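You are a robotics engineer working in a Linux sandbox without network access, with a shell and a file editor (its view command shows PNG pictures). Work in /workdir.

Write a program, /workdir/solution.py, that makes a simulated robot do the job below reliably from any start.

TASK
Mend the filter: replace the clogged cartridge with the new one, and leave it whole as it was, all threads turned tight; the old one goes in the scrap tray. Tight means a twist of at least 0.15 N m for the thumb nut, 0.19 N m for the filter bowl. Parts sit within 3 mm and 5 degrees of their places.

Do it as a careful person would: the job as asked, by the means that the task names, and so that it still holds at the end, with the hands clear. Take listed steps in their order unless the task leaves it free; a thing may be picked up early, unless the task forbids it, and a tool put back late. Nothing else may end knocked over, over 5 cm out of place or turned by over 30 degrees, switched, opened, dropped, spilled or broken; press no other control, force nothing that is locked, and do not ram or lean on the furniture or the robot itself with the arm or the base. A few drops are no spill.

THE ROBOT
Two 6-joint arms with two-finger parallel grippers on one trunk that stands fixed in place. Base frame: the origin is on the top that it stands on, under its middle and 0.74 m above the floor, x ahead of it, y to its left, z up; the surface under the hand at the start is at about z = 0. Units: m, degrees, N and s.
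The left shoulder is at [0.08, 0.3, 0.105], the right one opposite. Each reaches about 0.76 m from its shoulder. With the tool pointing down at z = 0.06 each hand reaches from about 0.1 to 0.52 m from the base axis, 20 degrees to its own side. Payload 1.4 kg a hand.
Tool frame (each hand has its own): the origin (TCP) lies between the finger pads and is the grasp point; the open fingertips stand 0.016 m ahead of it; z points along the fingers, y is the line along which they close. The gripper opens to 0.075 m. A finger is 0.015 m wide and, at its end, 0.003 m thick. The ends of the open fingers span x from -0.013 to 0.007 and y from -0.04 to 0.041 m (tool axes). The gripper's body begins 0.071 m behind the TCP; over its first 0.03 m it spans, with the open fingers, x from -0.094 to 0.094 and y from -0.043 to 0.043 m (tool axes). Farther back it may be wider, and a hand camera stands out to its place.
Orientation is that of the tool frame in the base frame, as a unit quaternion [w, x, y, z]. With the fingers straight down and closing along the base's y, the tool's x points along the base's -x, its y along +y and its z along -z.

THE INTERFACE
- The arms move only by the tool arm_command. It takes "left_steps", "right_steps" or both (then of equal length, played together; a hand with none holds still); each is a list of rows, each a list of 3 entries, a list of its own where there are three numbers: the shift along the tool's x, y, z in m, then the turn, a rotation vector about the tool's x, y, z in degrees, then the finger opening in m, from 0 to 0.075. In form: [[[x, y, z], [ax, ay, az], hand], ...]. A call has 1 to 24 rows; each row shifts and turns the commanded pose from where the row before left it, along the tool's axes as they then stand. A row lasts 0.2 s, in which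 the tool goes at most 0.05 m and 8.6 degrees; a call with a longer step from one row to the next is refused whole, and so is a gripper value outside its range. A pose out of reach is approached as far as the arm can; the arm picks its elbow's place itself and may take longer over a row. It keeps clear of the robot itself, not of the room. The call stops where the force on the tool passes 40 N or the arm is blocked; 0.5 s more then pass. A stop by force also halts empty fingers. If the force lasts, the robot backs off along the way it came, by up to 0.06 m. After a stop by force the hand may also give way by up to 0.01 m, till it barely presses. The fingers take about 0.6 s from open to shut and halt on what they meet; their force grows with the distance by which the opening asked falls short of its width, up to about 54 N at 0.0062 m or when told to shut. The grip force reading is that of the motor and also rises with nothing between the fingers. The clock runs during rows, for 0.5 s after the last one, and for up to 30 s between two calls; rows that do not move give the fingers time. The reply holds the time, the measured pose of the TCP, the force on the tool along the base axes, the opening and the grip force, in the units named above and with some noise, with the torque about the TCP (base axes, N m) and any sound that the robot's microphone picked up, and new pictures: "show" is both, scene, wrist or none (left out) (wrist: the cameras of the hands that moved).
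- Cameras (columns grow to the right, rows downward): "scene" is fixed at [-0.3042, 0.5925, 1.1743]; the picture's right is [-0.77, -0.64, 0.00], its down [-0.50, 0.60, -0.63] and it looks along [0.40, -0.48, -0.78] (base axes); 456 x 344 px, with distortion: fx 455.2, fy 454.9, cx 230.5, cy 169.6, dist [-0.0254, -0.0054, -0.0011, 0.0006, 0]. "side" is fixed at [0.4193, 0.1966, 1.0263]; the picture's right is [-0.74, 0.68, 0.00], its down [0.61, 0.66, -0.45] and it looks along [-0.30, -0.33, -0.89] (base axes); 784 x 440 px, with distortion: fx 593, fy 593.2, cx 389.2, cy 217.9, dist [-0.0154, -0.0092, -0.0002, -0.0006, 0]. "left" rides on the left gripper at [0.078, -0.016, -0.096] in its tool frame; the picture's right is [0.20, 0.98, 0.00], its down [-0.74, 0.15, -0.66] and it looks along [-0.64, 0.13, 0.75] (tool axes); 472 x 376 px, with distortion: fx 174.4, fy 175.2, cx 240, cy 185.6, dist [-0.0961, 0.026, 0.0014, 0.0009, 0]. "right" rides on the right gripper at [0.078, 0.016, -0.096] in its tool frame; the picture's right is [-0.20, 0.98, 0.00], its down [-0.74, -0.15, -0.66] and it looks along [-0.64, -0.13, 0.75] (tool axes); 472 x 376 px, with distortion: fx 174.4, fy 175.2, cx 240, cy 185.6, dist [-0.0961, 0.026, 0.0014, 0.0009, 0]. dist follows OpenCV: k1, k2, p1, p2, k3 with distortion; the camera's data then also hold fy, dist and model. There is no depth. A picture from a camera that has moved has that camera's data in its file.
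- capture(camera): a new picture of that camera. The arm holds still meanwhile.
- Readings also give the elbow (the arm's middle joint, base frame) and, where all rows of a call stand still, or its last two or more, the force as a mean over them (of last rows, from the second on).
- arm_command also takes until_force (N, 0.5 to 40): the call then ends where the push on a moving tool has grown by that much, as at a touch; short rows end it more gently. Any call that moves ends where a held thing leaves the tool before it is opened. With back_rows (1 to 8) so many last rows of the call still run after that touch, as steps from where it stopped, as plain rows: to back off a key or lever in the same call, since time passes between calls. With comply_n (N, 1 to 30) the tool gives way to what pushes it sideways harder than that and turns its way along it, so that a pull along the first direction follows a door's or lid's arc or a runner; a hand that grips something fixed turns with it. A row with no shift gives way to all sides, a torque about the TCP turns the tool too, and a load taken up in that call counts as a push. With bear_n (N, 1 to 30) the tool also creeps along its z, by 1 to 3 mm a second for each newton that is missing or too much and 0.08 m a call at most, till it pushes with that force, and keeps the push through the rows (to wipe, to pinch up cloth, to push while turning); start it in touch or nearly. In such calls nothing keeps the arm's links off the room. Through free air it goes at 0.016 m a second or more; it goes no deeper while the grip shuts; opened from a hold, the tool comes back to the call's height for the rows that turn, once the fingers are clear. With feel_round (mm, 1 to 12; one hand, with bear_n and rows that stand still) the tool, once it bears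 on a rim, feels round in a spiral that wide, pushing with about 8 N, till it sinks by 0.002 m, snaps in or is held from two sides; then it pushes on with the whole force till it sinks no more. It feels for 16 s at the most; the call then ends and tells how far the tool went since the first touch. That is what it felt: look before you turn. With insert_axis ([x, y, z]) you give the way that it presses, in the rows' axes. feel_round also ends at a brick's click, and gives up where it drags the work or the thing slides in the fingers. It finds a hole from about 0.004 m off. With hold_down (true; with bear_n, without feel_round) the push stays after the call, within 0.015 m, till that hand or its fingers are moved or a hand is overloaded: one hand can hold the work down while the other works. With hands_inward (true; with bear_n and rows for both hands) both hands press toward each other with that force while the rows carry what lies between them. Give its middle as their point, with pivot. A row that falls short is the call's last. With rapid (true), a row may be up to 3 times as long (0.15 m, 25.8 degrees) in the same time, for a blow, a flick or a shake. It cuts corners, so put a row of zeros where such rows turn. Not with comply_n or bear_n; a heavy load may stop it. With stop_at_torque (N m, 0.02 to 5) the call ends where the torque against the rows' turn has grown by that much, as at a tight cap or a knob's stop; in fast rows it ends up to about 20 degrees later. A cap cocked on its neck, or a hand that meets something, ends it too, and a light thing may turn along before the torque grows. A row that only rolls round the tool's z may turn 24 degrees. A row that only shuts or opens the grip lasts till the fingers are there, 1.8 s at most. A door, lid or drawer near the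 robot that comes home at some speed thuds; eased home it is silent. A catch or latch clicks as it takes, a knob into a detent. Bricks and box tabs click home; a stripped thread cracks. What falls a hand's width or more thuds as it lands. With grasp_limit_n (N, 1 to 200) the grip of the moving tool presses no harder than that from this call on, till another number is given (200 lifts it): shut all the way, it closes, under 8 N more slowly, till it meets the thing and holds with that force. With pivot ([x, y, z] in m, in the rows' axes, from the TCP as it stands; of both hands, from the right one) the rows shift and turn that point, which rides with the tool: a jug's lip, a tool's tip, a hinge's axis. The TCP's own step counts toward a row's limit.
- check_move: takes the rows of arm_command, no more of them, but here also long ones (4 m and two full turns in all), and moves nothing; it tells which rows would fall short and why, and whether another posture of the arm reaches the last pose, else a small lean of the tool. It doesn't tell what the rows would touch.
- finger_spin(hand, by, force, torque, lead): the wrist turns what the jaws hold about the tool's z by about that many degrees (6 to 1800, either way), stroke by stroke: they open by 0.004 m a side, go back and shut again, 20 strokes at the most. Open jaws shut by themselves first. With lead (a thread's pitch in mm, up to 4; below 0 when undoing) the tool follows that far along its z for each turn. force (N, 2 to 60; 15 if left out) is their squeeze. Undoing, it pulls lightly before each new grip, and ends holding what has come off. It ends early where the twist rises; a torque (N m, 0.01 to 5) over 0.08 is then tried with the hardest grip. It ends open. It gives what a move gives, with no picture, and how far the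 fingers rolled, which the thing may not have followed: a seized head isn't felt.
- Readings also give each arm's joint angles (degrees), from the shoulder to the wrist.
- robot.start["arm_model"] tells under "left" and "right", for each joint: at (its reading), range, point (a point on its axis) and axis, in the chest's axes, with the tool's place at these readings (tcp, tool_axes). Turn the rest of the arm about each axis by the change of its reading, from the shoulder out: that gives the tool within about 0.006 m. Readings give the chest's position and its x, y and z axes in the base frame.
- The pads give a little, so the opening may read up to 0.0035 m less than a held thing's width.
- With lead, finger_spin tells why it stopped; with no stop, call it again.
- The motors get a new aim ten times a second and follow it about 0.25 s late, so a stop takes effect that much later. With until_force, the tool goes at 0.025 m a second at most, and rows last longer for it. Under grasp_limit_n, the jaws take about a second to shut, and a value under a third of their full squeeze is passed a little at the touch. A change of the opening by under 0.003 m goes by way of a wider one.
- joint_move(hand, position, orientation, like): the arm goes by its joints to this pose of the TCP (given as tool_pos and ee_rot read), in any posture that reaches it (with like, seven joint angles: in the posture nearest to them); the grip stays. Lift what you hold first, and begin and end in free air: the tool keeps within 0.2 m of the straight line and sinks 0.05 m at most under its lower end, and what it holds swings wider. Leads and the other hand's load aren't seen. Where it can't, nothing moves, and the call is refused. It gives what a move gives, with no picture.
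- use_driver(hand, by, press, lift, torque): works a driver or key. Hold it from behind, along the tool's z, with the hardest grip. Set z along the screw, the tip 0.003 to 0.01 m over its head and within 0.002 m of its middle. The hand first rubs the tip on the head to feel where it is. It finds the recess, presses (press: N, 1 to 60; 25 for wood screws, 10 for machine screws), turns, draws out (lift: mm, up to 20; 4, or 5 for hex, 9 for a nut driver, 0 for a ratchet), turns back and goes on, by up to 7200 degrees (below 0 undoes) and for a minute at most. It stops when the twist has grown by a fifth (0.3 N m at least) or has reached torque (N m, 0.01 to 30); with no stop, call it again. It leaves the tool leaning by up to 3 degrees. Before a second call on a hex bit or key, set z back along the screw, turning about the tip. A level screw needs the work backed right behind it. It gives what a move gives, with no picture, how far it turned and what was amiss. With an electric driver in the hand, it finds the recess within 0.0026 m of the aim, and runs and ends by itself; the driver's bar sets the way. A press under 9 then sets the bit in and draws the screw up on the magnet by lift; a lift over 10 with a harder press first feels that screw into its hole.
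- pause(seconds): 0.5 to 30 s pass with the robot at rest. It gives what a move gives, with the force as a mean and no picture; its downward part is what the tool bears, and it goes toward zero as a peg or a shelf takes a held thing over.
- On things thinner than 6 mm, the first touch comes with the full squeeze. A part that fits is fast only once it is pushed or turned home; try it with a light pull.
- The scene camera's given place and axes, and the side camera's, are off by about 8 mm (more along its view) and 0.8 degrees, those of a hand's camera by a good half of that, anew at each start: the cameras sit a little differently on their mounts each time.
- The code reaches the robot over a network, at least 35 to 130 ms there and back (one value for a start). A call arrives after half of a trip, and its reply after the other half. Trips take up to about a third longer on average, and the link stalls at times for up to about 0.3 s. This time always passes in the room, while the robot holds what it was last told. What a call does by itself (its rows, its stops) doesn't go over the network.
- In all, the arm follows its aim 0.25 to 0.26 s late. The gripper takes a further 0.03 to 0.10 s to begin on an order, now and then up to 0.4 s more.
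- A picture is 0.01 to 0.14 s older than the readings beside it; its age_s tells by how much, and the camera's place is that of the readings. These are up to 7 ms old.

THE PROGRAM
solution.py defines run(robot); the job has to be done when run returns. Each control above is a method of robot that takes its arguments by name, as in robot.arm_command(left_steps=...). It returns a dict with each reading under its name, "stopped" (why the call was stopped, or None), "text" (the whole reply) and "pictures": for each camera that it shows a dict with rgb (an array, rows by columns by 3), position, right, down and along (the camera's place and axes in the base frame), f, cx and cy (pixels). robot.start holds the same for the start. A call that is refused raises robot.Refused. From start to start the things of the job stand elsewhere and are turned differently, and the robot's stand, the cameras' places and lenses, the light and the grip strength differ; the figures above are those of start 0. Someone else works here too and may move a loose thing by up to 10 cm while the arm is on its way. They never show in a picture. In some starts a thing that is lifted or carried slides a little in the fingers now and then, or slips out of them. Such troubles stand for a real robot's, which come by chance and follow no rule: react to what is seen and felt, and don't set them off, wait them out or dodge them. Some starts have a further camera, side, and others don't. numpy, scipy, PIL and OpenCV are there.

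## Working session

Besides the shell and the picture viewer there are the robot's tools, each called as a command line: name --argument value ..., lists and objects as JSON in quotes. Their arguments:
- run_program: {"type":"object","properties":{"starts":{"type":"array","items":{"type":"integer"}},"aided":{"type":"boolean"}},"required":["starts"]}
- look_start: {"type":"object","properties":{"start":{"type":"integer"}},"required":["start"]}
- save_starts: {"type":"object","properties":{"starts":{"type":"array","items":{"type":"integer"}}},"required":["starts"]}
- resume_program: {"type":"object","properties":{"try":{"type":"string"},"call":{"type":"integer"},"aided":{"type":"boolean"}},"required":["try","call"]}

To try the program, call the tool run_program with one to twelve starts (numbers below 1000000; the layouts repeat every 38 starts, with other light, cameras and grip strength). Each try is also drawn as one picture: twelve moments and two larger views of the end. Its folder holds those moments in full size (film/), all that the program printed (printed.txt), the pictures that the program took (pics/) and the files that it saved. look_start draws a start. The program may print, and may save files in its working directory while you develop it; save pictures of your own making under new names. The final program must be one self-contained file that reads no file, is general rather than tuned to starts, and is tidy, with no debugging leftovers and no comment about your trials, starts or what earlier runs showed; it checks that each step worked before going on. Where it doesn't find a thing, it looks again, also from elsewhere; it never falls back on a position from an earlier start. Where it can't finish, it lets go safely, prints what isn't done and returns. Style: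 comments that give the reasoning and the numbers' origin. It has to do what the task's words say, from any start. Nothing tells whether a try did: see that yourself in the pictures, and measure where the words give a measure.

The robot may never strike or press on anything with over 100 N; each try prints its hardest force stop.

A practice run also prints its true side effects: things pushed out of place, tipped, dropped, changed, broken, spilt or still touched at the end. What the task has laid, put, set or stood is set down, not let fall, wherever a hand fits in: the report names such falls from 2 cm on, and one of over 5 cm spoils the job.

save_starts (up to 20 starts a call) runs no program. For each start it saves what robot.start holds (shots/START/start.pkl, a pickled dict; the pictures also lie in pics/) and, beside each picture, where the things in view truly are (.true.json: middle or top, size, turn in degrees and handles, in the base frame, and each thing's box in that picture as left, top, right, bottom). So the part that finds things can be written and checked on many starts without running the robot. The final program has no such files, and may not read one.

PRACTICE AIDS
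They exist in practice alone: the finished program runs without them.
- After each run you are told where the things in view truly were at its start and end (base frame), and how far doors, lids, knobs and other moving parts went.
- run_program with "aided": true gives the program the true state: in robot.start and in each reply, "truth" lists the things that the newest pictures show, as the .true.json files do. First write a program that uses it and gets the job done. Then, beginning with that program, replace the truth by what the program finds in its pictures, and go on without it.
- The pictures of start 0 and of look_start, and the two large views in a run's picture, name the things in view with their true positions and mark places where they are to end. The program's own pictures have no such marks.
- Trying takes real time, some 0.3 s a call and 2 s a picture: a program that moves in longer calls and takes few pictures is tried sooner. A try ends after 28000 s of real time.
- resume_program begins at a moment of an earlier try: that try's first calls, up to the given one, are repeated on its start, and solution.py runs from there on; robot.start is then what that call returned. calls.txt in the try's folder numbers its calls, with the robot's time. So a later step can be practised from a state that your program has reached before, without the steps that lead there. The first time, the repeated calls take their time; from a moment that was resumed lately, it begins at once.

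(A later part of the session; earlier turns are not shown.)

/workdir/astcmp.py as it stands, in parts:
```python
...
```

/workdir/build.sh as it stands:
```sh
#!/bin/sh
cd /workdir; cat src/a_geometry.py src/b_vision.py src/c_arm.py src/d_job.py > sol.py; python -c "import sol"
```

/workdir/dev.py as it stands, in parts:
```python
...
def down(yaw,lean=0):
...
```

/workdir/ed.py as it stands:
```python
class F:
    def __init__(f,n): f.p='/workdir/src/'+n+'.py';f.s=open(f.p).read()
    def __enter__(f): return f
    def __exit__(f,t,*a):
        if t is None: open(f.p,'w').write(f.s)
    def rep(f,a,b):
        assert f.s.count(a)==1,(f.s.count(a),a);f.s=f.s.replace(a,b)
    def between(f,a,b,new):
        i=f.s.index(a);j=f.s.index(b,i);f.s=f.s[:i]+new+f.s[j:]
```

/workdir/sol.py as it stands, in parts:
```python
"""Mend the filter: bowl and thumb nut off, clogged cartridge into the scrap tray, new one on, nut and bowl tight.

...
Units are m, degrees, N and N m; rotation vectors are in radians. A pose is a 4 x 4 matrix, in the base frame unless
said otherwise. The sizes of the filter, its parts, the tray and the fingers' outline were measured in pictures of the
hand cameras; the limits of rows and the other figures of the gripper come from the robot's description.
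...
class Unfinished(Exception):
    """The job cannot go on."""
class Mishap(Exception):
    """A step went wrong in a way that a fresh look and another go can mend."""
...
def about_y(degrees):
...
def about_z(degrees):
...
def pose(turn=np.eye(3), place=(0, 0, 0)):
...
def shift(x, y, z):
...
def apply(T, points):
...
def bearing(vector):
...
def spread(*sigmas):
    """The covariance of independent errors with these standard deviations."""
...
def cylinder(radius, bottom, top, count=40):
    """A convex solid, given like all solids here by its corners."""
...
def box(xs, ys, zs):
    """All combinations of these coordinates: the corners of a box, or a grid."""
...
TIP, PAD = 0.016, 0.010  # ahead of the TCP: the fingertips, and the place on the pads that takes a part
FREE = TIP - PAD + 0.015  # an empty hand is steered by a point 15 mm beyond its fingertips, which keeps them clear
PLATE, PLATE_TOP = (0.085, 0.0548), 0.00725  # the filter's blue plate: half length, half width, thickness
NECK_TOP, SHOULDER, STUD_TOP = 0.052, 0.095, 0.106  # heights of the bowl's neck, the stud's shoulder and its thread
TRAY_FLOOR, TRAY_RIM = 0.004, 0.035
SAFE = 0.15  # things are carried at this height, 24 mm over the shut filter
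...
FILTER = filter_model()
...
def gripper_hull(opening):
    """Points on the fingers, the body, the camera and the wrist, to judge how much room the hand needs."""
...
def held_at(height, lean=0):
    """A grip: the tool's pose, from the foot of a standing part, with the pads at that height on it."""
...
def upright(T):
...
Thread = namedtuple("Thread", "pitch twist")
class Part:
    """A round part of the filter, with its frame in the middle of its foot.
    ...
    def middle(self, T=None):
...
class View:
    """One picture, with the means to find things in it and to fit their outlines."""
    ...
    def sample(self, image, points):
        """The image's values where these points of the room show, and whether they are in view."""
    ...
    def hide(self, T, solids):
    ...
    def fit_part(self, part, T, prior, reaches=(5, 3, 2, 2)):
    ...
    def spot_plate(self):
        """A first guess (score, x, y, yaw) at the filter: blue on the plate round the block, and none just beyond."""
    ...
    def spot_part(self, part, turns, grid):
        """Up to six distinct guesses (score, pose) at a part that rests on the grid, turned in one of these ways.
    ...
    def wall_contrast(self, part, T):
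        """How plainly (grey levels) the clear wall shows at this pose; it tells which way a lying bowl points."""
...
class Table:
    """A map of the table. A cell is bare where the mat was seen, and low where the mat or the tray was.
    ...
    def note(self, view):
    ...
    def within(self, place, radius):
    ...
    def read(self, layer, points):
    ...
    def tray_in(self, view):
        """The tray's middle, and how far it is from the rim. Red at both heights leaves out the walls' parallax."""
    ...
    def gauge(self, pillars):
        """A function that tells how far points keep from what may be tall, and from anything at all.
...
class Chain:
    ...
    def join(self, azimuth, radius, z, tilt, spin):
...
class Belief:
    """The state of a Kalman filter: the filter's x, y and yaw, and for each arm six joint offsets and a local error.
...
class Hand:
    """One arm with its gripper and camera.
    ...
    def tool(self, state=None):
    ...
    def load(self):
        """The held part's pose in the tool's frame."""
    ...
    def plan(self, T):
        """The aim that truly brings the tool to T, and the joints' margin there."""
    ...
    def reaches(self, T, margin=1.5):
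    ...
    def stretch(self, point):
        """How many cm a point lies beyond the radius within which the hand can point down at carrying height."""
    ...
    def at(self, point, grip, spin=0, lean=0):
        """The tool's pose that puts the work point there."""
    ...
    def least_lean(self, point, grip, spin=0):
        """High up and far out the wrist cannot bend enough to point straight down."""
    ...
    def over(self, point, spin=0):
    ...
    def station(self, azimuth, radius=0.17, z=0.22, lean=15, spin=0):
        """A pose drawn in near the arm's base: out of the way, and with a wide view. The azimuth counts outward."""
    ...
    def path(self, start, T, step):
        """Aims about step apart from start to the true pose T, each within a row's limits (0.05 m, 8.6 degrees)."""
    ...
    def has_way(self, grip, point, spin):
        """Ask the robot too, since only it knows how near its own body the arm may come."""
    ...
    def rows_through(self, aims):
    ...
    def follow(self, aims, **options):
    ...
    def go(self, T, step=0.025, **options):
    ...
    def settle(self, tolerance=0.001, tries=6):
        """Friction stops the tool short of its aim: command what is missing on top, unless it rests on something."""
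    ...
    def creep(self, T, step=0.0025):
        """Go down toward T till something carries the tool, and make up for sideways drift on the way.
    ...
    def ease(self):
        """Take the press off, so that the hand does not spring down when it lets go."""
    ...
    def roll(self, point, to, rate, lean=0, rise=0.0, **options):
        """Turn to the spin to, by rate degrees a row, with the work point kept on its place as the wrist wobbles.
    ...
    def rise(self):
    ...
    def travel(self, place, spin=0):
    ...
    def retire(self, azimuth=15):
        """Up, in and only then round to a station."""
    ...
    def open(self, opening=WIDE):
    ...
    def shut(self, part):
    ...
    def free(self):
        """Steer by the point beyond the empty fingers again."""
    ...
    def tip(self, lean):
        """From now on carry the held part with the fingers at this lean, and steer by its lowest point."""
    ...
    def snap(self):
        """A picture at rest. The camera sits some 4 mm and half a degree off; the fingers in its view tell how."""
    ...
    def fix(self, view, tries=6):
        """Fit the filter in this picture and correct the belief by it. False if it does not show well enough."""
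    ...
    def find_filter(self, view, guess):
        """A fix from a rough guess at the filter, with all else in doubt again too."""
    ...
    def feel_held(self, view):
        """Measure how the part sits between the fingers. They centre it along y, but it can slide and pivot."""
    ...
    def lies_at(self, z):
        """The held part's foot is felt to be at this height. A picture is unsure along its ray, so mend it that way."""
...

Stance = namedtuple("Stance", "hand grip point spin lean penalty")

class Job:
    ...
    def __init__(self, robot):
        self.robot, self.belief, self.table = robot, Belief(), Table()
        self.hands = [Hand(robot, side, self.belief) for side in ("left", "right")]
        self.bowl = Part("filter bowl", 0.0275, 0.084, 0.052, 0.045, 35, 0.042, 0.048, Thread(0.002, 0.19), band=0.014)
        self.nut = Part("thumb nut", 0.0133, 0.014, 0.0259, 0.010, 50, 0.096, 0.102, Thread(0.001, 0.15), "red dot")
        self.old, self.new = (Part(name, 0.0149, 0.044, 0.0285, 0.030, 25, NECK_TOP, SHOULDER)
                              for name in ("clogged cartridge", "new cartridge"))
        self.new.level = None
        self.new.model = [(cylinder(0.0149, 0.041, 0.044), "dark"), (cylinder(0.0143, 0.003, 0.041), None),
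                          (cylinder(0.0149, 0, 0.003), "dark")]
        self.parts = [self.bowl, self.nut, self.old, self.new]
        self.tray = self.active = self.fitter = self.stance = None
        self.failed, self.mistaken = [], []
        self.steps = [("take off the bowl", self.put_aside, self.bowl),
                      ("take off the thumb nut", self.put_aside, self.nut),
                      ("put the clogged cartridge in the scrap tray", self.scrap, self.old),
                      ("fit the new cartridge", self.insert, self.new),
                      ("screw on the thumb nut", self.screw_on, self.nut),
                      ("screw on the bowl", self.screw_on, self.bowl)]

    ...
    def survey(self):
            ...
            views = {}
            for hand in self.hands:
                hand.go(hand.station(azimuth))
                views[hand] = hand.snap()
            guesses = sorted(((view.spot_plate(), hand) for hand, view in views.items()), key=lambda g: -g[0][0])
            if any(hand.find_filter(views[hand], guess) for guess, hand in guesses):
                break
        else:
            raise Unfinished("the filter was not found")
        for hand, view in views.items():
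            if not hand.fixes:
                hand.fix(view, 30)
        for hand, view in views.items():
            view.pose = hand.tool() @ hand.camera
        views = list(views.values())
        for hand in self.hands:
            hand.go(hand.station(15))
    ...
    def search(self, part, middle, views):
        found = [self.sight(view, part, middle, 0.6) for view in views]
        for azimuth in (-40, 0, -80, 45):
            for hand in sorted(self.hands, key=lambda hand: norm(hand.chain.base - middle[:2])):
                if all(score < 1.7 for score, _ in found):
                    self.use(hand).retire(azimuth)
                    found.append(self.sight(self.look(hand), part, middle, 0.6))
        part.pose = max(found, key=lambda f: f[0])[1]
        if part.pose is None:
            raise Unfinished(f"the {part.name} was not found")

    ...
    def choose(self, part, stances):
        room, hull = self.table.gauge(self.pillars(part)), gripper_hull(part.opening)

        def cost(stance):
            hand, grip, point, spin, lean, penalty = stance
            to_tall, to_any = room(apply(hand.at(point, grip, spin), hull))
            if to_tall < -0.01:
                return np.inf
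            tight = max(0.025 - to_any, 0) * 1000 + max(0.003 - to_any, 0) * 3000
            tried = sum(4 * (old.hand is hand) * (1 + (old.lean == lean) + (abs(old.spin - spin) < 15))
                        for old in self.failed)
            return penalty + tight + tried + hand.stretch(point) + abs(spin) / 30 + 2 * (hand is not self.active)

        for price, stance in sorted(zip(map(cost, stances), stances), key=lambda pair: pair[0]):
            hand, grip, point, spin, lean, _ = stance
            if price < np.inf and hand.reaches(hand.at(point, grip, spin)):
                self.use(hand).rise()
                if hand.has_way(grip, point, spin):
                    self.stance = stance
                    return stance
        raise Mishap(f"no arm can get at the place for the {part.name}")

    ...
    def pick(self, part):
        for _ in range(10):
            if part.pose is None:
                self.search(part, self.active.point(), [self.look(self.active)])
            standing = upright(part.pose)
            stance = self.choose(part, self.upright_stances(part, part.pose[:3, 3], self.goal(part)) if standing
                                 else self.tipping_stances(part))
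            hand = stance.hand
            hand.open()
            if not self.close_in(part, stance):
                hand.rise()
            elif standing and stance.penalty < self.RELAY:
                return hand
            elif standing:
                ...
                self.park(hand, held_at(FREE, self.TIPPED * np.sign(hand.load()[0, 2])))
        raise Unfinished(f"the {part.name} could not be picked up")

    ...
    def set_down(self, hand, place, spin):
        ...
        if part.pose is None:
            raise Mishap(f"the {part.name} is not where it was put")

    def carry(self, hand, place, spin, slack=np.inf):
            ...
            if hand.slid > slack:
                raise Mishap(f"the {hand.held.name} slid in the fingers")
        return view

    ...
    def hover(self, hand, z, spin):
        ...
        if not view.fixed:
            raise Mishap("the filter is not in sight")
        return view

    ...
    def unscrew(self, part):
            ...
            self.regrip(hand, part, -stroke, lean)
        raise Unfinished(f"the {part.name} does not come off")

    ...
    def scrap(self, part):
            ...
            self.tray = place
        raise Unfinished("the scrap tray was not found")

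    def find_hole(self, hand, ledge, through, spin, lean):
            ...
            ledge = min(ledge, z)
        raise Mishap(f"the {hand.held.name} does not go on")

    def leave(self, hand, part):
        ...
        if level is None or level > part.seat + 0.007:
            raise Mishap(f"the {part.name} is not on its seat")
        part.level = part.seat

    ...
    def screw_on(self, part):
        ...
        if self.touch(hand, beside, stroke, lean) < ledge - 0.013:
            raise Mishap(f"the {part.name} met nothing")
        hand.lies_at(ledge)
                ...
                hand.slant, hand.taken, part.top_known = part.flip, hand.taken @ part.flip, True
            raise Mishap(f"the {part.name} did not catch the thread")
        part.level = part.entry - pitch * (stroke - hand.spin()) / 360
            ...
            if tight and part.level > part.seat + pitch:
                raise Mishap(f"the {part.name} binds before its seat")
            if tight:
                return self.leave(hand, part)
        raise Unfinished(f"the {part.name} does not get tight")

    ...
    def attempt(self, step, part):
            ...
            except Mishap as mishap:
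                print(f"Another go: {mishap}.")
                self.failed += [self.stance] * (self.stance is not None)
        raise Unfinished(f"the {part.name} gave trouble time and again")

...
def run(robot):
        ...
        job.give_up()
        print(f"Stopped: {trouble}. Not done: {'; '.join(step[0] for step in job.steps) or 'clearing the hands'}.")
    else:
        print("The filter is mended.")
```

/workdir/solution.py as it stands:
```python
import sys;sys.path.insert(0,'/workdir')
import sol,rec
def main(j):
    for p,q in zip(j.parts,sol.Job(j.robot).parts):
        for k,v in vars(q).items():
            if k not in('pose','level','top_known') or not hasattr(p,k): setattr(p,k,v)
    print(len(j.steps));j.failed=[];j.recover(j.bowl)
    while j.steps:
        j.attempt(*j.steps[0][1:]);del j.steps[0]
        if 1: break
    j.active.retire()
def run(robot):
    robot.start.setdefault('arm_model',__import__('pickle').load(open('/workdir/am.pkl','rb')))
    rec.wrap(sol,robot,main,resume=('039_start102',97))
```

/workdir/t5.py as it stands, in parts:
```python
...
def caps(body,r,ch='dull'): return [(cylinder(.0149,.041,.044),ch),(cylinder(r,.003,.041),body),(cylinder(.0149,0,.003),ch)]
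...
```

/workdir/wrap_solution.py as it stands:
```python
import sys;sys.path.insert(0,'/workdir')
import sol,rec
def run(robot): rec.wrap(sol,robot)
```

```bash
cd /workdir && cat > src/d_job.py <<'E'
# ------------------------------------------------------------------------------------------------------------ the job

# A way for a hand to stand at a point. The penalty is in the same made-up units as all else that choose() weighs.
Stance = namedtuple("Stance", "hand grip point spin lean penalty")


class Job:
    STROKE = 100  # the wrist rolls 118 degrees either way; the rest is kept for its wobble
    SPINS = (0, 30, -30, 60, -60, 90, -90)
    TIPPED = 40  # a lying part is taken at this lean and set down at the opposite one, which all but stands it up
    ASIDE = 60  # the azimuth at which the idle arm waits
    RELAY = 50  # the penalty for having to set a part down and take it anew
    SLACK = 0.012  # a part that has slid farther is taken anew, as too little of it is left between the pads

    def __init__(self, robot):
        self.robot, self.belief, self.table = robot, Belief(), Table()
        self.hands = [Hand(robot, side, self.belief) for side in ("left", "right")]
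        # The twists are the task's. The squeezes carry them without slipping, the small nut needing the most; the
        # pleated cartridges get no more than carries them safely. A thread is 6 mm long, with a pitch of 2 or 1 mm.
        self.bowl = Part("filter bowl", 0.0275, 0.084, 0.052, 0.045, 35, 0.042, 0.048, Thread(0.002, 0.19), band=0.014)
        self.nut = Part("thumb nut", 0.0133, 0.014, 0.0259, 0.010, 50, 0.096, 0.102, Thread(0.001, 0.15), "red dot")
        self.old, self.new = (Part(name, 0.0149, 0.044, 0.0285, 0.030, 25, NECK_TOP, SHOULDER)
                              for name in ("clogged cartridge", "new cartridge"))
        self.new.level = None
        # The new cartridge's pleats are as pale as the mat, so it is fitted by its dark end caps.
        self.new.model = [(cylinder(0.0149, 0.041, 0.044), "dark"), (cylinder(0.0143, 0.003, 0.041), None),
                          (cylinder(0.0149, 0, 0.003), "dark")]
        self.parts = [self.bowl, self.nut, self.old, self.new]
        self.tray = self.active = self.fitter = self.stance = None
        self.failed, self.mistaken = [], []  # in this step: stances that failed, and places where nothing was after all
        self.steps = [("take off the bowl", self.put_aside, self.bowl),
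                      ("take off the thumb nut", self.put_aside, self.nut),
                      ("put the clogged cartridge in the scrap tray", self.scrap, self.old),
                      ("fit the new cartridge", self.insert, self.new),
                      ("screw on the thumb nut", self.screw_on, self.nut),
                      ("screw on the bowl", self.screw_on, self.bowl)]

    def other(self, hand):
        return self.hands[hand is self.hands[0]]

    def use(self, hand):
        """One arm works at a time; the other is turned out of its way first."""
        if self.active not in (None, hand):
            self.active.retire(self.ASIDE)
        self.active = hand
        return hand

    # Finding things.

    def look(self, hand, must_fix=False):
        """Take a picture and learn from it how the held part sits, where the hand is and where the table is free."""
        view = hand.snap()
        if hand.held:
            hand.feel_held(view)
            view.hide(inv(hand.camera) @ hand.load(), [hand.held.solid])
        view.fixed = hand.fix(view) or (must_fix and hand.find_filter(view, view.spot_plate()))
        self.table.note(view)
        return view

    def fixed_views(self):
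        return [View(self.robot.capture(camera=name)["pictures"][name])
                for name in ("scene", "side") if name in self.robot.start["pictures"]]

    def survey(self):
        """Find the filter, the tray and the new cartridge, and map the table.

        The arms hide the work from the fixed cameras at first, and those are coarse, so the hand cameras look first:
        drawn in, and turned toward the middle.
        """
        for hand in self.hands:
            hand.retire(-40)
        for azimuth in (-40, -15, -65):
            views = {}
            for hand in self.hands:
                hand.go(hand.station(azimuth))
                views[hand] = hand.snap()
            guesses = sorted(((view.spot_plate(), hand) for hand, view in views.items()), key=lambda g: -g[0][0])
            if any(hand.find_filter(views[hand], guess) for guess, hand in guesses):
                break
        else:
            raise Unfinished("the filter was not found")
        for hand, view in views.items():
            if not hand.fixes:
                hand.fix(view, 30)
        for hand, view in views.items():
            view.pose = hand.tool() @ hand.camera
        views = list(views.values())
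        for hand in self.hands:
            hand.go(hand.station(15))
            views.append(self.look(hand))
        views += self.fixed_views()
        for view in views:
            self.table.note(view)
        self.tray = max((self.table.tray_in(view) for view in views), key=lambda found: found[0])[1]
        self.search(self.new, np.array([0.2, 0]), views)
        # Threads need the fingers straight down, so they go to the arm that has most play in its joints there.
        work = self.belief.axis(self.nut.entry)
        self.fitter = max(self.hands, key=lambda hand: hand.plan(hand.at(work, held_at(self.nut.hold)))[1])
        self.active = self.other(self.fitter)

    def on_plate(self, places):
        return (abs(apply(inv(self.belief.filter_pose()), places)[..., :2]) < PLATE).all(-1)

    def resting_places(self, part, middle, span):
        """A grid of the places where a loose part could rest, each at the height of what it would rest on.

        They have mostly free table in the 10 cm round them, are within an arm's reach, and are clear of the filter,
        the robot's post, its arms' feet and the other parts, whose colours are much like the parts' own.
        """
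        table = self.table
        steps = np.arange(-span, span, max(0.003, span / 120))
        places = box(steps, steps, [0]) + [*middle[:2], 0]
        around = table.read(cv2.blur(np.float32(table.low | self.on_plate(table.cells)), (21, 21)), places)
        taken = [(self.belief.axis(0), 0.04), (np.zeros(2), 0.05)] + [(hand.chain.base, 0.07) for hand in self.hands]
        taken += [(other.middle(), 0.025) for other in self.parts if other is not part and other.pose is not None]
        near = np.any([norm(places[:, :2] - hand.chain.base, axis=1) < 0.5 for hand in self.hands], 0)
        vacant = np.all([norm(places[:, :2] - xy[:2], axis=1) > radius for xy, radius in taken], 0)
        places = places[(around > 0.55) & near & vacant]
        places[(norm((places - self.tray)[:, :2], axis=1) < 0.09) & ~table.read(table.bare, places), 2] = TRAY_FLOOR
        places[self.on_plate(places), 2] = PLATE_TOP
        return places

    def sight(self, view, part, middle, span):
        """The score and the pose (or None) of a loose part within span of middle, standing or lying.

        The score adds up how well colour and outline match, each out of 1: about 1.9 for a part in plain view, and
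        rarely over 1.6 for anything else. Where the part was last seen is tried too, for when it is half hidden.
        """
        view.hide(inv(view.pose) @ self.belief.filter_pose(), [solid for solid, _ in FILTER[1:-1]] + [
            other.solid + [0, 0, other.level] for other in self.parts if other.level])
        places, found = self.resting_places(part, middle, span), []
        guesses = [(0.7, part.pose)] * (part.pose is not None)
        for turns in ([np.eye(3)], [about_z(yaw) @ about_y(90) for yaw in range(0, 180, 15)]):
            guesses += view.spot_part(part, turns, places)
        prior = spread(0.005, 0.005, 0.0015, 0.015, 0.015, 0.2)  # a guess is good to a few cells and half a yaw step
        for score, T in guesses:
            two_ended = part.clear and not upright(T)  # the bowl's ring alone does not tell where its wall lies
            for _ in range(3 if two_ended else 1):
                T, fit = view.fit_part(part, T, prior)
                faint = max(1 - view.wall_contrast(part, T) / 7, 0) if two_ended else 0
                doubts = sum(norm(part.middle(T) - place) < 0.04 for place in self.mistaken)
                if fit.quality > 0.55 and fit.count >= 15:
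                    found.append((score + fit.quality + 0.1 * upright(T) - faint - 0.4 * doubts, T))
                T = T @ pose(about_y(180), (0, 0, part.band))
        score, T = max([(1.2, None)] + found, key=lambda f: f[0])
        # The nut looks the same either way up, so what is known of its top is carried over.
        top = part.pose[:3, 2] if part.top_known and part.pose is not None else (0, 0, 1)
        return score, (T if T is None or part.clear or T[:3, 2] @ top > -0.5 else T @ part.flip)

    def search(self, part, middle, views):
        """Seek a part on the whole table: in these views, then from one station after another till it is plain."""
        found = [self.sight(view, part, middle, 0.6) for view in views]
        for azimuth in (-40, 0, -80, 45):
            for hand in sorted(self.hands, key=lambda hand: norm(hand.chain.base - middle[:2])):
                if all(score < 1.7 for score, _ in found):
                    self.use(hand).retire(azimuth)
                    found.append(self.sight(self.look(hand), part, middle, 0.6))
        part.pose = max(found, key=lambda f: f[0])[1]
        if part.pose is None:
            raise Unfinished(f"the {part.name} was not found")

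    def level_in(self, view, part):
        """The height of the part's foot if it is on the filter. The limit is strict: the bare stud fits a little."""
        prior = spread(0.001, 0.001, 0.003, 0.03, 0.03, 1e-4)
        T, fit = max((view.fit_part(part, pose(place=self.belief.axis(z)), prior) for z in (part.seat, part.entry)),
                     key=lambda found: found[1].quality)
        return T[2, 3] if fit.quality > 0.78 else None

    # Choosing how to stand.

    def pillars(self, but):
        """The known things as upright cylinders: bowl, block, nozzles, plate; the robot's post and feet; loose parts.

        The part that is to be taken is no obstacle, but it still accounts for its patch of the map.
        """
        filter_pose = self.belief.filter_pose()
        pillars = [(apply(filter_pose, place), radius, top) for places, radius, top in (
            (box([0], [0], [0]), 0.028, 0.126),
            (box((-0.02, 0.02), (-0.016, 0.016), [0]), 0.023, 0.042),
            (box((-0.06, -0.045, 0.045, 0.06), [0], [0]), 0.01, 0.034),
            (box((-0.057, 0, 0.057), (-0.027, 0.027), [0]), 0.033, PLATE_TOP)) for place in places]
        pillars += [(np.zeros(3), 0.03, 1)] + [(hand.chain.base, 0.04, 0.2) for hand in self.hands]
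        for part in self.parts:
            if part.pose is not None:
                top = -1 if part is but else apply(part.pose, part.solid)[:, 2].max()
                pillars += [(apply(part.pose, np.array([0, 0, z * part.height])), part.radius, top) for z in (0.2, 0.8)]
        return pillars

    def choose(self, part, stances):
        """The cheapest stance that can be reached; its hand becomes the active one.

        Each mm short of 25 mm of room costs 1, and the last 3 mm far more. So does a cm of stretch; a change of hands
        costs 2, and likeness to a stance that failed up to 12. Reaching into something tall is ruled out.
        """
        room, hull = self.table.gauge(self.pillars(part)), gripper_hull(part.opening)

        def cost(stance):
            hand, grip, point, spin, lean, penalty = stance
            to_tall, to_any = room(apply(hand.at(point, grip, spin), hull))
            if to_tall < -0.01:
                return np.inf
            tight = max(0.025 - to_any, 0) * 1000 + max(0.003 - to_any, 0) * 3000
            tried = sum(4 * (old.hand is hand) * (1 + (old.lean == lean) + (abs(old.spin - spin) < 15))
                        for old in self.failed)
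            return penalty + tight + tried + hand.stretch(point) + abs(spin) / 30 + 2 * (hand is not self.active)

        for price, stance in sorted(zip(map(cost, stances), stances), key=lambda pair: pair[0]):
            hand, grip, point, spin, lean, _ = stance
            if price < np.inf and hand.reaches(hand.at(point, grip, spin)):
                self.use(hand).rise()
                if hand.has_way(grip, point, spin):
                    self.stance = stance
                    return stance
        raise Mishap(f"no arm can get at the place for the {part.name}")

    def goal(self, part):
        return self.tray if part is self.old else self.belief.axis(STUD_TOP + 0.01)

    def upright_stances(self, part, foot, other_end):
        """Ways to take a standing part that is bound for other_end.

        What is to be screwed must lie along the fingers of the fitter. A cartridge is taken leaning, which lets the
        arm hold it upright above the stud, and turns the camera's view down to its foot.
        """
        point, stances = foot + [0, 0, part.hold - FREE], []
        for hand, lean in product(self.hands, (0, 10, 20, 30, 40)):
            if part.thread:
                suits = hand is self.fitter and lean == 0
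            else:
                suits = lean > 0 and hand.reaches(hand.at(other_end, held_at(part.hold, lean)))
            penalty = lean / 3 + (hand.stretch(other_end) if suits else self.RELAY)
            stances += [Stance(hand, held_at(FREE, lean), point, spin, lean, penalty) for spin in self.SPINS]
        return stances

    def tipping_stances(self, part):
        """Ways to take a part that lies, or stands on its head, so as to turn it a quarter toward upright.

        Failing those it is taken from straight above, to be laid down somewhere handier. Where it lies against
        something, the hand stands off to one side and one finger does the closing.
        """
        if part.pose[2, 2] < -0.5:
            foot = (part.pose @ part.flip)[:3, 3]
            return [stance for stance in self.upright_stances(part, foot, foot) if stance.lean == self.TIPPED]
        stances, slack = [], (part.opening - part.width) / 2
        asides = [(0, 0)] + [(sign * (slack + more), price) for more, price in ((-0.003, 3), (0.003, 12))
                             for sign in (1, -1)]
        for hand, T, (aside, price) in product(self.hands, [part.pose, part.pose @ part.flip][:2 - part.top_known],
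                                               asides):
            point = apply(T, np.array([0, 0, part.hold])) + aside * np.cross([0, 0, 1], T[:3, 2])
            point[2] -= FREE + max(part.radius - TIP, 0)  # the pads at its axis, or lower where the table allows
            heading = bearing(T[:3, 2]) - bearing(point[:2] - hand.chain.base)
            for spin, tipped in ((heading, -self.TIPPED), (heading + 180, self.TIPPED)):
                spin = (spin + 180) % 360 - 180
                stances += [Stance(hand, held_at(FREE, lean), point, spin, lean, penalty + price)
                            for lean, penalty in ((tipped, 20), (0, 0 if part is self.old else 40)) if abs(spin) < 110]
        return stances

    # Picking up and setting down.

    def close_in(self, part, stance):
        """Go down on a loose part, take it and lift it. False if it was not found there or the way was barred.

        Someone may move it while the arm is on its way, so it is sighted anew from high up, from just above it and
        from round it, each time with less tolerance before the stance has to be chosen again.
        """
        hand, grip, point, spin, _, _ = stance
        hand.grip = grip
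        planned, seen = part.middle(), part.pose
        top = apply(part.pose, part.solid)[:, 2].max()
        hand.travel(point, spin)
        for span, allowed, z, step in ((0.15, 0.025, top, 0.025), (0.04, 0.01, point[2] + 0.003, 0.012),
                                       (0.02, 0.006, point[2], 0.012)):
            before = part.middle()
            part.pose = self.sight(self.look(hand), part, before, span)[1]
            if part.pose is None:
                self.failed.append(stance)
                if z == top:
                    self.mistaken.append(before)
                return False
            if norm(part.middle() - before) > allowed or abs(part.pose[:3, 2] @ seen[:3, 2]) < 0.97:
                return False
            target = np.r_[(point + part.middle() - planned)[:2], z]
            if z == top:
                hand.open(part.opening)
                hand.go(hand.over(target, spin))
            else:
                hand.go(hand.at(target, hand.grip, spin), step, until_force=22)  # above the joints' 15 N of friction
                hand.settle(0.0015)
        if hand.point()[2] > point[2] + 0.005:
            self.failed.append(stance)
            return False
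        # From here on the hand is steered by the part's foot, which the fingers have centred along their y.
        foot = hand.at(np.r_[target[:2], apply(part.pose, part.solid)[:, 2].min()], np.eye(4), spin)
        hand.shut(part)
        held = inv(hand.tool()) @ foot
        hand.grip = inv(pose(held[:3, :3], held[:3, 3] * [1, 0, 1]))
        if not upright(part.pose):
            hand.slant = inv(foot) @ part.pose
            hand.slant[1, 3] = 0
        hand.taken, part.pose = hand.load(), None
        hand.go(hand.over(foot[:3, 3] + [0, 0, 0.03], spin), 0.008)
        return True

    def pick(self, part):
        """Get a loose part into a hand in the way that its next use needs, by way of other places if need be."""
        for _ in range(10):
            if part.pose is None:
                self.search(part, self.active.point(), [self.look(self.active)])
            standing = upright(part.pose)
            stance = self.choose(part, self.upright_stances(part, part.pose[:3, 3], self.goal(part)) if standing
                                 else self.tipping_stances(part))
            hand = stance.hand
            hand.open()
            if not self.close_in(part, stance):
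                hand.rise()
            elif standing and stance.penalty < self.RELAY:
                return hand
            elif standing:
                self.park(hand)
            elif stance.lean:
                hand.rise()
                hand.tip(-stance.lean)
                self.park(hand)
            elif part is self.old and hand.stretch(self.tray) < 5:  # scrap may as well lie
                return hand
            else:
                self.park(hand, held_at(FREE, self.TIPPED * np.sign(hand.load()[0, 2])))
        raise Unfinished(f"the {part.name} could not be picked up")

    def take(self, part):
        """Get a part from wherever it is now; returns the hand that holds it."""
        if part.level is None:
            return self.pick(part)
        return self.unscrew(part) if part.thread else self.slide_off(part)

    def parking(self, hand, part):
        """Up to eight places, 5 cm apart, to set a part down, each with a score.

        A good one has 7 cm of bare mat round it, is near the filter but out of the sweep of a hand that works there,
        and lies in the middle of the reach both of this arm and of the one that will fetch the part.
        """
        table, axis = self.table, self.belief.axis(0)
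        cells = table.cells[..., :2]
        room = table.depth(table.bare) - part.radius
        for other in self.parts:
            if other.pose is not None:
                room = np.minimum(room, norm(cells - other.middle()[:2], axis=-1) - 0.06)
        reach, apart = norm(cells - hand.chain.base, axis=-1), norm(cells - axis[:2], axis=-1)
        taker = self.fitter if part.thread else min(self.hands, key=lambda hand: hand.stretch(self.goal(part)))
        score = np.minimum(room, 0.07) - 0.1 * apart - 0.05 * abs(reach - 0.24) - 0.005 * taker.stretch(cells)
        score[(room < 0.025) | (reach < 0.17) | (reach > 0.36) | (apart < 0.15) | (cells[..., 0] < 0.05)] = -np.inf
        places = []
        while len(places) < 8 and score.max() > -np.inf:
            places.append((table.cells[np.unravel_index(score.argmax(), score.shape)], score.max()))
            score[table.within(places[-1][0], 0.05)] = -np.inf
        return places

    def touch(self, hand, place, spin, lean, depth=0.02):
        """Lower the work point on to a place, aiming up to depth below it; returns the height at which it ended."""
        hand.go(hand.at(place + [0, 0, 0.007], hand.grip, spin, lean), 0.006)
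        hand.creep(hand.at(place - [0, 0, depth], hand.grip, spin, lean))
        return hand.point()[2]

    def set_down(self, hand, place, spin):
        """Let go only when the part is felt to stand, then see that it stayed."""
        part = hand.held
        hand.go(hand.over(place + [0, 0, 0.025], spin), 0.015)
        hand.settle(0.002)
        self.look(hand)
        self.touch(hand, place, spin, 0, 0.05)
        hand.ease()
        part.pose = hand.tool() @ hand.load()
        hand.open(part.opening)
        hand.free()
        hand.go(hand.over(place + [0, 0, part.height + 0.005], spin), 0.012)
        part.pose = self.sight(self.look(hand), part, place, 0.06)[1]
        if part.pose is None:
            raise Mishap(f"the {part.name} is not where it was put")

    def carry(self, hand, place, spin, slack=np.inf):
        """Bring the held part above a place. It may slide on the way, so look at it before and after the swing."""
        for move in (hand.rise, lambda: hand.travel(place, spin)):
            move()
            view = self.look(hand)
            if hand.slid > slack:
                raise Mishap(f"the {hand.held.name} slid in the fingers")
        return view

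    def park(self, hand, next_grip=None):
        """Set the held part on the table, where this grip (or next_grip) can take it again and the mat is still bare."""
        part = hand.held
        for last in (False, False, False, False, True):
            stances = [Stance(hand, hand.grip if next_grip is None else next_grip, place, spin, None, -300 * score)
                       for place, score in self.parking(hand, part) for spin in self.SPINS]
            _, _, place, spin, _, _ = self.choose(part, stances)
            view = self.carry(hand, place, spin)
            patch = self.table.within(place, part.radius + 0.02)
            mat, seen = view.sample(view.colour["mat"], self.table.cells[patch])
            if last or (seen & ~mat).sum() < 6:  # the smallest part would cover 20 cells
                return self.set_down(hand, place, spin)
            self.table.bare[patch] &= mat | ~seen

    # At the filter.

    def hover(self, hand, z, spin):
        """Bring the work point on to the filter's axis by sight: a held part within 1 mm, open fingers within 2."""
        for _ in range(4):
            hand.go(hand.over(self.belief.axis(z), spin), 0.015)
            hand.settle()
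            view = self.look(hand, must_fix=True)
            if view.fixed and norm(hand.point()[:2] - self.belief.axis(z)[:2]) < (0.001 if hand.held else 0.002):
                break
        if not view.fixed:
            raise Mishap("the filter is not in sight")
        return view

    def approach(self, hand, lean, spin):
        self.use(hand).open()
        hand.free()
        hand.rise()
        hand.grip = held_at(FREE, lean)
        hand.travel(self.belief.axis(0), spin)
        return self.hover(hand, SAFE, spin)

    def straddle(self, hand, part, lean, spin):
        """Stand just above a part on the filter, ready to go down round it."""
        self.approach(hand, lean, spin)
        self.hover(hand, max(part.level + part.height, STUD_TOP), spin)
        hand.open(part.opening)
        hand.grip = held_at(part.hold, lean)

    def regrip(self, hand, part, spin, lean, **options):
        hand.go(hand.at(self.belief.axis(part.level), hand.grip, spin, lean), 0.012, **options)
        hand.settle(0.0015, 4)
        hand.shut(part)

    def comes_off(self, hand):
        """Pull lightly, with some 10 N: a thread lets the hand rise about 1 mm, a free part more than 5 mm."""
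        rest, z = hand.aim, hand.point()[2]
        hand.follow([shift(0, 0, 0.004 * k) @ rest for k in (1, 2, 3)])
        if hand.point()[2] > z + 0.0035:
            return True
        hand.follow([rest])
        return False

    def draw_off(self, hand, spin):
        """Lift the held part along the axis till it is clear of the stud."""
        z, hand.held.level = hand.point()[2], None
        while z < STUD_TOP + 0.015:
            z += 0.02
            hand.go(hand.over(self.belief.axis(z), spin), 0.007)
        return hand

    def unscrew(self, part):
        """Stroke by stroke, with a pull before each letting go, so that the part is never left loose on the stud."""
        hand, stroke = self.fitter, self.STROKE
        self.straddle(hand, part, 0, -stroke)
        lean = hand.least_lean(self.belief.axis(part.entry), hand.grip)
        self.regrip(hand, part, -stroke, lean, until_force=22)
        if self.comes_off(hand):
            return self.draw_off(hand, -stroke)
        for _ in range(30):  # the nut's six turns take 11 strokes
            hand.roll(self.belief.axis(part.level), stroke, 20, lean, 0.001)
            part.level = min(part.level + part.thread.pitch * 2 * stroke / 360, part.entry)
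            if self.comes_off(hand):
                return self.draw_off(hand, stroke)
            hand.open(part.width + 0.018)  # 9 mm a side clear the wrist's wobble
            hand.roll(self.belief.axis(part.level), -stroke, 23, lean)
            self.regrip(hand, part, -stroke, lean)
        raise Unfinished(f"the {part.name} does not come off")

    def slide_off(self, part):
        """Take the cartridge off the stud, if it can be done with a hand and a lean that reach the tray too."""
        seat = self.belief.axis(part.seat)
        direct = [stance for stance in self.upright_stances(part, self.tray, self.belief.axis(STUD_TOP + 0.01))
                  if stance.penalty < self.RELAY]
        relayed = [stance._replace(penalty=stance.penalty + self.RELAY)
                   for stance in self.upright_stances(part, seat, seat) if stance.spin == 0]
        stance = self.choose(part, direct + relayed)
        self.straddle(stance.hand, part, stance.lean, 0)
        self.regrip(stance.hand, part, 0, 0, until_force=22)
        self.draw_off(stance.hand, 0)
        if stance.penalty < self.RELAY:
            return stance.hand
        self.park(stance.hand)
        return self.pick(part)

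    def find_hole(self, hand, ledge, through, spin, lean):
        """Lower the held part till its foot is below the height through.

        Where it comes to rest on the ledge instead, lift it and try the places round about, 1.5 mm apart: the nut,
        which is the hardest to please, goes on within 1.3 mm. Sliding it there would only drag it in the fingers.
        """
        cells = box(range(-3, 4), range(-3, 4), [0]) @ [[1, 0, 0], [0.5, 0.75 ** 0.5, 0], [0, 0, 0]]
        for cell in sorted(cells, key=norm)[:19]:  # the middle and two hexagons round it
            z = self.touch(hand, self.belief.axis(ledge) + 0.0015 * cell, spin, lean, ledge - through + 0.025)
            if z < through:
                return
            ledge = min(ledge, z)
        raise Mishap(f"the {hand.held.name} does not go on")

    def leave(self, hand, part):
        """Let go, and see from above that the part is down on its seat, as nearly as a picture tells heights."""
        hand.open(part.opening)
        hand.free()
        level = self.level_in(self.hover(hand, max(part.seat + part.height, STUD_TOP) + 0.005, hand.spin()), part)
        if level is None or level > part.seat + 0.007:
            raise Mishap(f"the {part.name} is not on its seat")
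        part.level = part.seat

    def prove(self, hand, part, lean):
        """Twist on, 3 degrees at a time, till the torque at rest shows the thread tight. False if it turns on.

        The margin of 0.25 N m covers the wrist's friction (0.1) and the noise in the mean of two readings.
        """
        twists = [0]
        for to in np.arange(hand.spin() - 3, -self.STROKE - 5, -3)[:12]:
            hand.roll(self.belief.axis(part.seat), to, 8, lean)
            twists.append(hand.torque)
            if np.mean(twists[-2:]) > part.thread.twist + 0.25:
                return True
        return False

    # The steps.

    def put_aside(self, part):
        """A part that fell need not be fetched now, unless it lies in the way of the work."""
        needed = (self.belief.axis(0), 0.14), (self.tray, 0.08)
        if part.pose is None or any(norm((part.middle() - place)[:2]) < radius for place, radius in needed):
            self.park(self.take(part))

    def scrap(self, part):
        """The tray may have been moved too, so the cartridge goes down only where the hand camera sees its floor."""
        hand = self.take(part)
        for _ in range(5):
            spin = self.choose(part, [Stance(hand, hand.grip, self.tray, spin, None, 0) for spin in self.SPINS]).spin
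            depth, place = self.table.tray_in(self.carry(hand, self.tray, spin))
            if depth < 0.025:  # its middle is 60 mm from the rim; under 25 it is as good as out of view
                depth, place = max((self.table.tray_in(view) for view in self.fixed_views()), key=lambda f: f[0])
            elif norm(place - self.tray) < 0.04:
                self.tray = place
                hand.travel(place, spin)
                return self.set_down(hand, place, spin)
            self.tray = place
        raise Unfinished("the scrap tray was not found")

    def insert(self, part):
        hand = self.take(part)
        self.carry(hand, self.belief.axis(0), 0, self.SLACK)
        self.hover(hand, STUD_TOP + 0.012, 0)
        self.find_hole(hand, STUD_TOP, part.seat + 0.008, 0, 0)
        hand.ease()
        self.leave(hand, part)

    def screw_on(self, part):
        hand, stroke, pitch = self.take(part), self.STROKE, part.thread.pitch
        self.carry(hand, self.belief.axis(0), stroke, self.SLACK)
        lean = hand.least_lean(self.belief.axis(part.entry), held_at(part.hold))
        ledge = part.entry + 0.004  # the top of the stud or neck, 4 mm over the thread's start
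        self.hover(hand, STUD_TOP + 0.012, stroke)
        if ledge < SHOULDER:  # the bowl has to pass the nut and the cartridge first
            for z in (0.1, 0.08):
                hand.go(hand.over(self.belief.axis(z), stroke), 0.01)
            self.hover(hand, ledge + 0.012, stroke)
        # Set it on the ledge on purpose, too far aside to drop in. That tells how low it hangs in the fingers, and
        # gives the height against which a drop of 4 mm into the thread can be told.
        beside = self.belief.axis(ledge) + 0.0045 * hand.tool()[:3, 1] * [1, 1, 0]
        if self.touch(hand, beside, stroke, lean) < ledge - 0.013:
            raise Mishap(f"the {part.name} met nothing")
        hand.lies_at(ledge)
        self.find_hole(hand, ledge, ledge - 0.002, stroke, lean)
        # The first stroke is made under a light press, and a pull shows whether the thread has caught.
        hand.roll(self.belief.axis(part.entry - 0.005), -stroke, 8.8, lean, stop_at_torque=0.15)
        hand.ease()
        if self.comes_off(hand):
            if not part.top_known:  # a nut that has fallen may be upside down: turn it over for the next go
                hand.slant, hand.taken, part.top_known = part.flip, hand.taken @ part.flip, True
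            raise Mishap(f"the {part.name} did not catch the thread")
        part.level = part.entry - pitch * (stroke - hand.spin()) / 360
        # Slow strokes, since a stop takes effect 0.25 s late. They end 25 degrees early, to leave room for the proof.
        for _ in range(30):
            place = self.belief.axis(part.level)
            hand.open(part.width + 0.018)
            hand.grip = held_at(part.hold)
            hand.roll(place, stroke, 23, lean)
            self.regrip(hand, part, stroke, lean)
            stopped = hand.roll(place, 25 - stroke, 8.8, lean, -pitch / 2, stop_at_torque=part.thread.twist)
            tight = stopped and self.prove(hand, part, lean)
            part.level = max(part.level - pitch * (stroke - hand.spin()) / 360, part.seat)
            if tight and part.level > part.seat + pitch:  # tight a whole turn too soon: it sits askew
                raise Mishap(f"the {part.name} binds before its seat")
            if tight:
                return self.leave(hand, part)
        raise Unfinished(f"the {part.name} does not get tight")

    # When something goes wrong.

    def put_away(self, hand):
        """Set the held part on the table. False if it is fast on the filter, where it may be let go of safely."""
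        here = hand.point()
        if norm(here[:2] - self.belief.axis(0)[:2]) < 0.03 and here[2] < STUD_TOP + 0.015:
            if not self.comes_off(hand):
                return False
            self.draw_off(hand, hand.spin())
        self.park(hand)
        return True

    def recover(self, part):
        """Empty the hand and find out where the part is now: on the filter, or else somewhere on the table."""
        hand = self.active
        hand.ease()
        here = hand.point()
        if hand.held and self.put_away(hand):
            return
        hand.open(part.opening)
        hand.free()
        hand.rise()
        views = [self.look(hand), self.approach(hand, 0, 0)]
        level = self.level_in(views[1], part)
        if level is None:
            part.level, part.top_known = None, part.clear  # only the bowl shows which way up it has fallen
            self.search(part, here, views)
        elif part.level is None:
            part.pose, part.level = None, np.clip(level, part.seat, part.entry)

    def attempt(self, step, part):
        self.failed, self.mistaken = [], []
        for again in range(8):
            try:
                if again:
                    self.recover(part)
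                return step(part)
            except Mishap as mishap:
                print(f"Another go: {mishap}.")
                self.failed += [self.stance] * (self.stance is not None)
        raise Unfinished(f"the {part.name} gave trouble time and again")

    def work(self):
        self.survey()
        while self.steps:
            _, step, part = self.steps[0]
            self.attempt(step, part)
            del self.steps[0]
        self.active.retire()

    def give_up(self):
        """Set down what is held and draw back, as far as that still can be done."""
        for hand in self.hands:
            with suppress(Mishap, Unfinished):
                hand.ease()
                if hand.held:
                    self.put_away(hand)
            with suppress(Mishap):
                hand.retire()


def run(robot):
    job = Job(robot)
    try:
        job.work()
    except (Mishap, Unfinished) as trouble:
        job.give_up()
        print(f"Stopped: {trouble}. Not done: {'; '.join(step[0] for step in job.steps) or 'clearing the hands'}.")
    else:
        print("The filter is mended.")
E
./build.sh; python astcmp.py bak/sol_043.py; wc -l sol.py
```

```text
same code
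long 1359 121         """Set the held part on the table, where this grip (
1634 sol.py
```

```bash
cd /workdir && python - <<'E'
import sys;sys.path.insert(0,'.')
import sol,util,numpy as np
from sol import *
class R: start=util.load(0)
J=Job(R);h=J.hands[0]
for z in (0.0,0.05,.102,.15):
    print(z,[ (r,h.least_lean(np.array([.06+r,.3,z]),held_at(FREE))) for r in (.15,.2,.25,.28,.3,.33,.36,.4,.45)])
E
grep -n "LOOK" runs/039_start102/trace.txt | sed -n '15,26p' | cut -c1-80; python q7.py 039_start101:36:c 039_start101:37:c 039_start101:41:c 039_start101:24:o 039_start101:35:c
```

```text
0.0 [(0.15, 0), (0.2, 0), (0.25, 0), (0.28, 0), (0.3, 0), (0.33, 0), (0.36, 0), (0.4, 0), (0.45, 0)]
0.05 [(0.15, 0), (0.2, 0), (0.25, 0), (0.28, 0), (0.3, 0), (0.33, 0), (0.36, 0), (0.4, 0), (0.45, 6)]
0.102 [(0.15, 0), (0.2, 0), (0.25, 0), (0.28, 0), (0.3, 0), (0.33, 0), (0.36, 0), (0.4, 6), (0.45, 12)]
0.15 [(0.15, 8), (0.2, 4), (0.25, 4), (0.28, 4), (0.3, 6), (0.33, 6), (0.36, 10), (0.4, 12), (0.45, 18)]
290:   LOOK 14 fixed fi:0.88/298 p [  1.    1.4 150.5]  
298:   LOOK 15 fixed fi:0.87/334 p [  0.5  -0.1 106.2]  
311:   LOOK 16 fixed fi:1.00/48 fi:0.89/291 p [  0.9  -1.6 153.2] held [ 4.2  0.
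317:   LOOK 17 fixed fi:1.00/48 fi:0.93/213 p [-17.  245.7 150.1] held [ 4.6  0.
322:   LOOK 18 fixed fi:1.00/48 fi:0.83/221 p [-10.4 234.6  30.7] held [ 4.6  0.
336:   LOOK 19 fixed fi:0.86/226 p [-10.5 235.2  51.1]  
350:   LOOK 20 fixed fi:0.78/213 p [-85.4 -84.5 148.5]  
356:   LOOK 21 fixed fi:0.72/215 p [-79.2 -89.1  44.9]  
362:   LOOK 22 fixed fi:0.58/176 fi:0.57/176 fi:0.58/176 fi:0.57/176 fi:0.57/176
370:   LOOK 23 fixed fi:0.96/52 fi:0.85/195 p [-80.9 -86.3 146.8] held [ 10.5  -
374:   LOOK 24 fixed fi:1.00/51 fi:0.85/291 p [  3.   -4.2 148.3] held [ 10.4  -
384:   LOOK 25 fixed fi:0.98/52 fi:0.85/313 p [  0.7   0.5 120.7] held [ 10.5  -
```

View /workdir/view/ov.png

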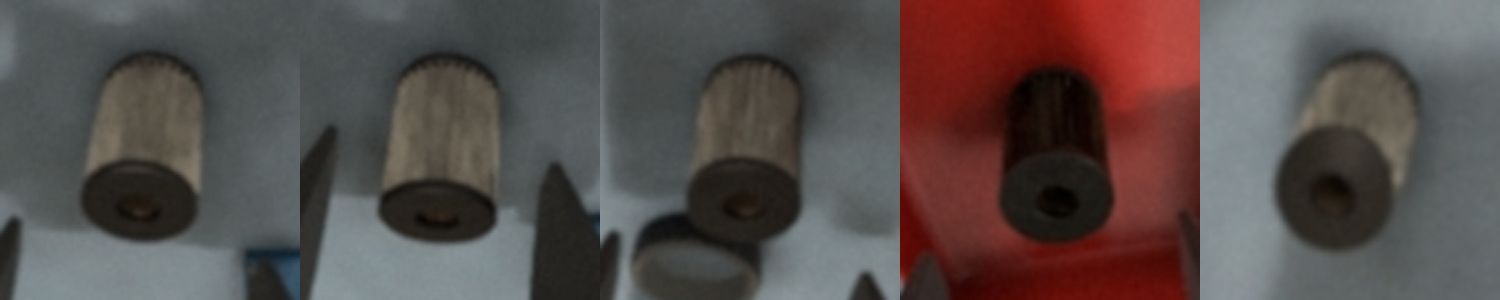

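```bash
cd /workdir && python - <<'E'
from ed import F
with F('c_arm') as f:
    f.rep('"""How many cm a point lies beyond the radius within which the hand can point down at carrying height."""','"""How many cm a point lies beyond the radius out to which the wrist can point down at the stud\'s height."""')
    f.rep('''        except Mishap:
            return False
        rows = self.rows_through([aims[int(k)] for k in np.linspace(1, len(aims) - 1, 24)])
        return "fall short" not in self.robot.check_move(**{self.side + "_steps": self.steps(rows)})["text"]
''','''            rows = self.rows_through([aims[int(k)] for k in np.linspace(1, len(aims) - 1, 24)])
            return "fall short" not in self.robot.check_move(**{self.side + "_steps": self.steps(rows)})["text"]
        except (Mishap, self.robot.Refused):
            return False
''')
with F('d_job') as f:
    f.rep("pleats are as pale as the mat","pleats are about as bright as the mat")
    f.rep('''        Each mm short of 25 mm of room costs 1, and the last 3 mm far more. So does a cm of stretch; a change of hands
        costs 2, and likeness to a stance that failed up to 12. Reaching into something tall is ruled out.
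''','''        A cm of stretch costs 1, and so does each mm short of 25 mm of room (4 from the last 3 mm on). A change of hands
        costs 2, and likeness to a stance that failed up to 12. Reaching into something tall is ruled out.
''')
    f.rep("where this grip (or next_grip) can take it again and the mat is still bare.","where the mat is bare and this grip (or next_grip) can take it again.")
    f.rep("    except (Mishap, Unfinished) as trouble:","    except (Mishap, Unfinished, robot.Refused) as trouble:")
E
./build.sh; python astcmp.py bak/sol_043.py; cp sol.py bak/sol_044.py; cp wrap_solution.py solution.py
```

```text
--- 
+++ 
@@ -566 +566,3 @@
-        except Mishap:
+            rows = self.rows_through([aims[int(k)] for k in np.linspace(1, len(aims) - 1, 24)])
+            return 'fall short' not in self.robot.check_move(**{self.side + '_steps': self.steps(rows)})['text']
+        except (Mishap, self.robot.Refused):
@@ -568,2 +569,0 @@
-        rows = self.rows_through([aims[int(k)] for k in np.linspace(1, len(aims) - 1, 24)])
-        return 'fall short' not in self.robot.check_move(**{self.side + '_steps': self.steps(rows)})['text']
@@ -1277 +1277 @@
-    except (Mishap, Unfinished) as trouble:
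+    except (Mishap, Unfinished, robot.Refused) as trouble:
```

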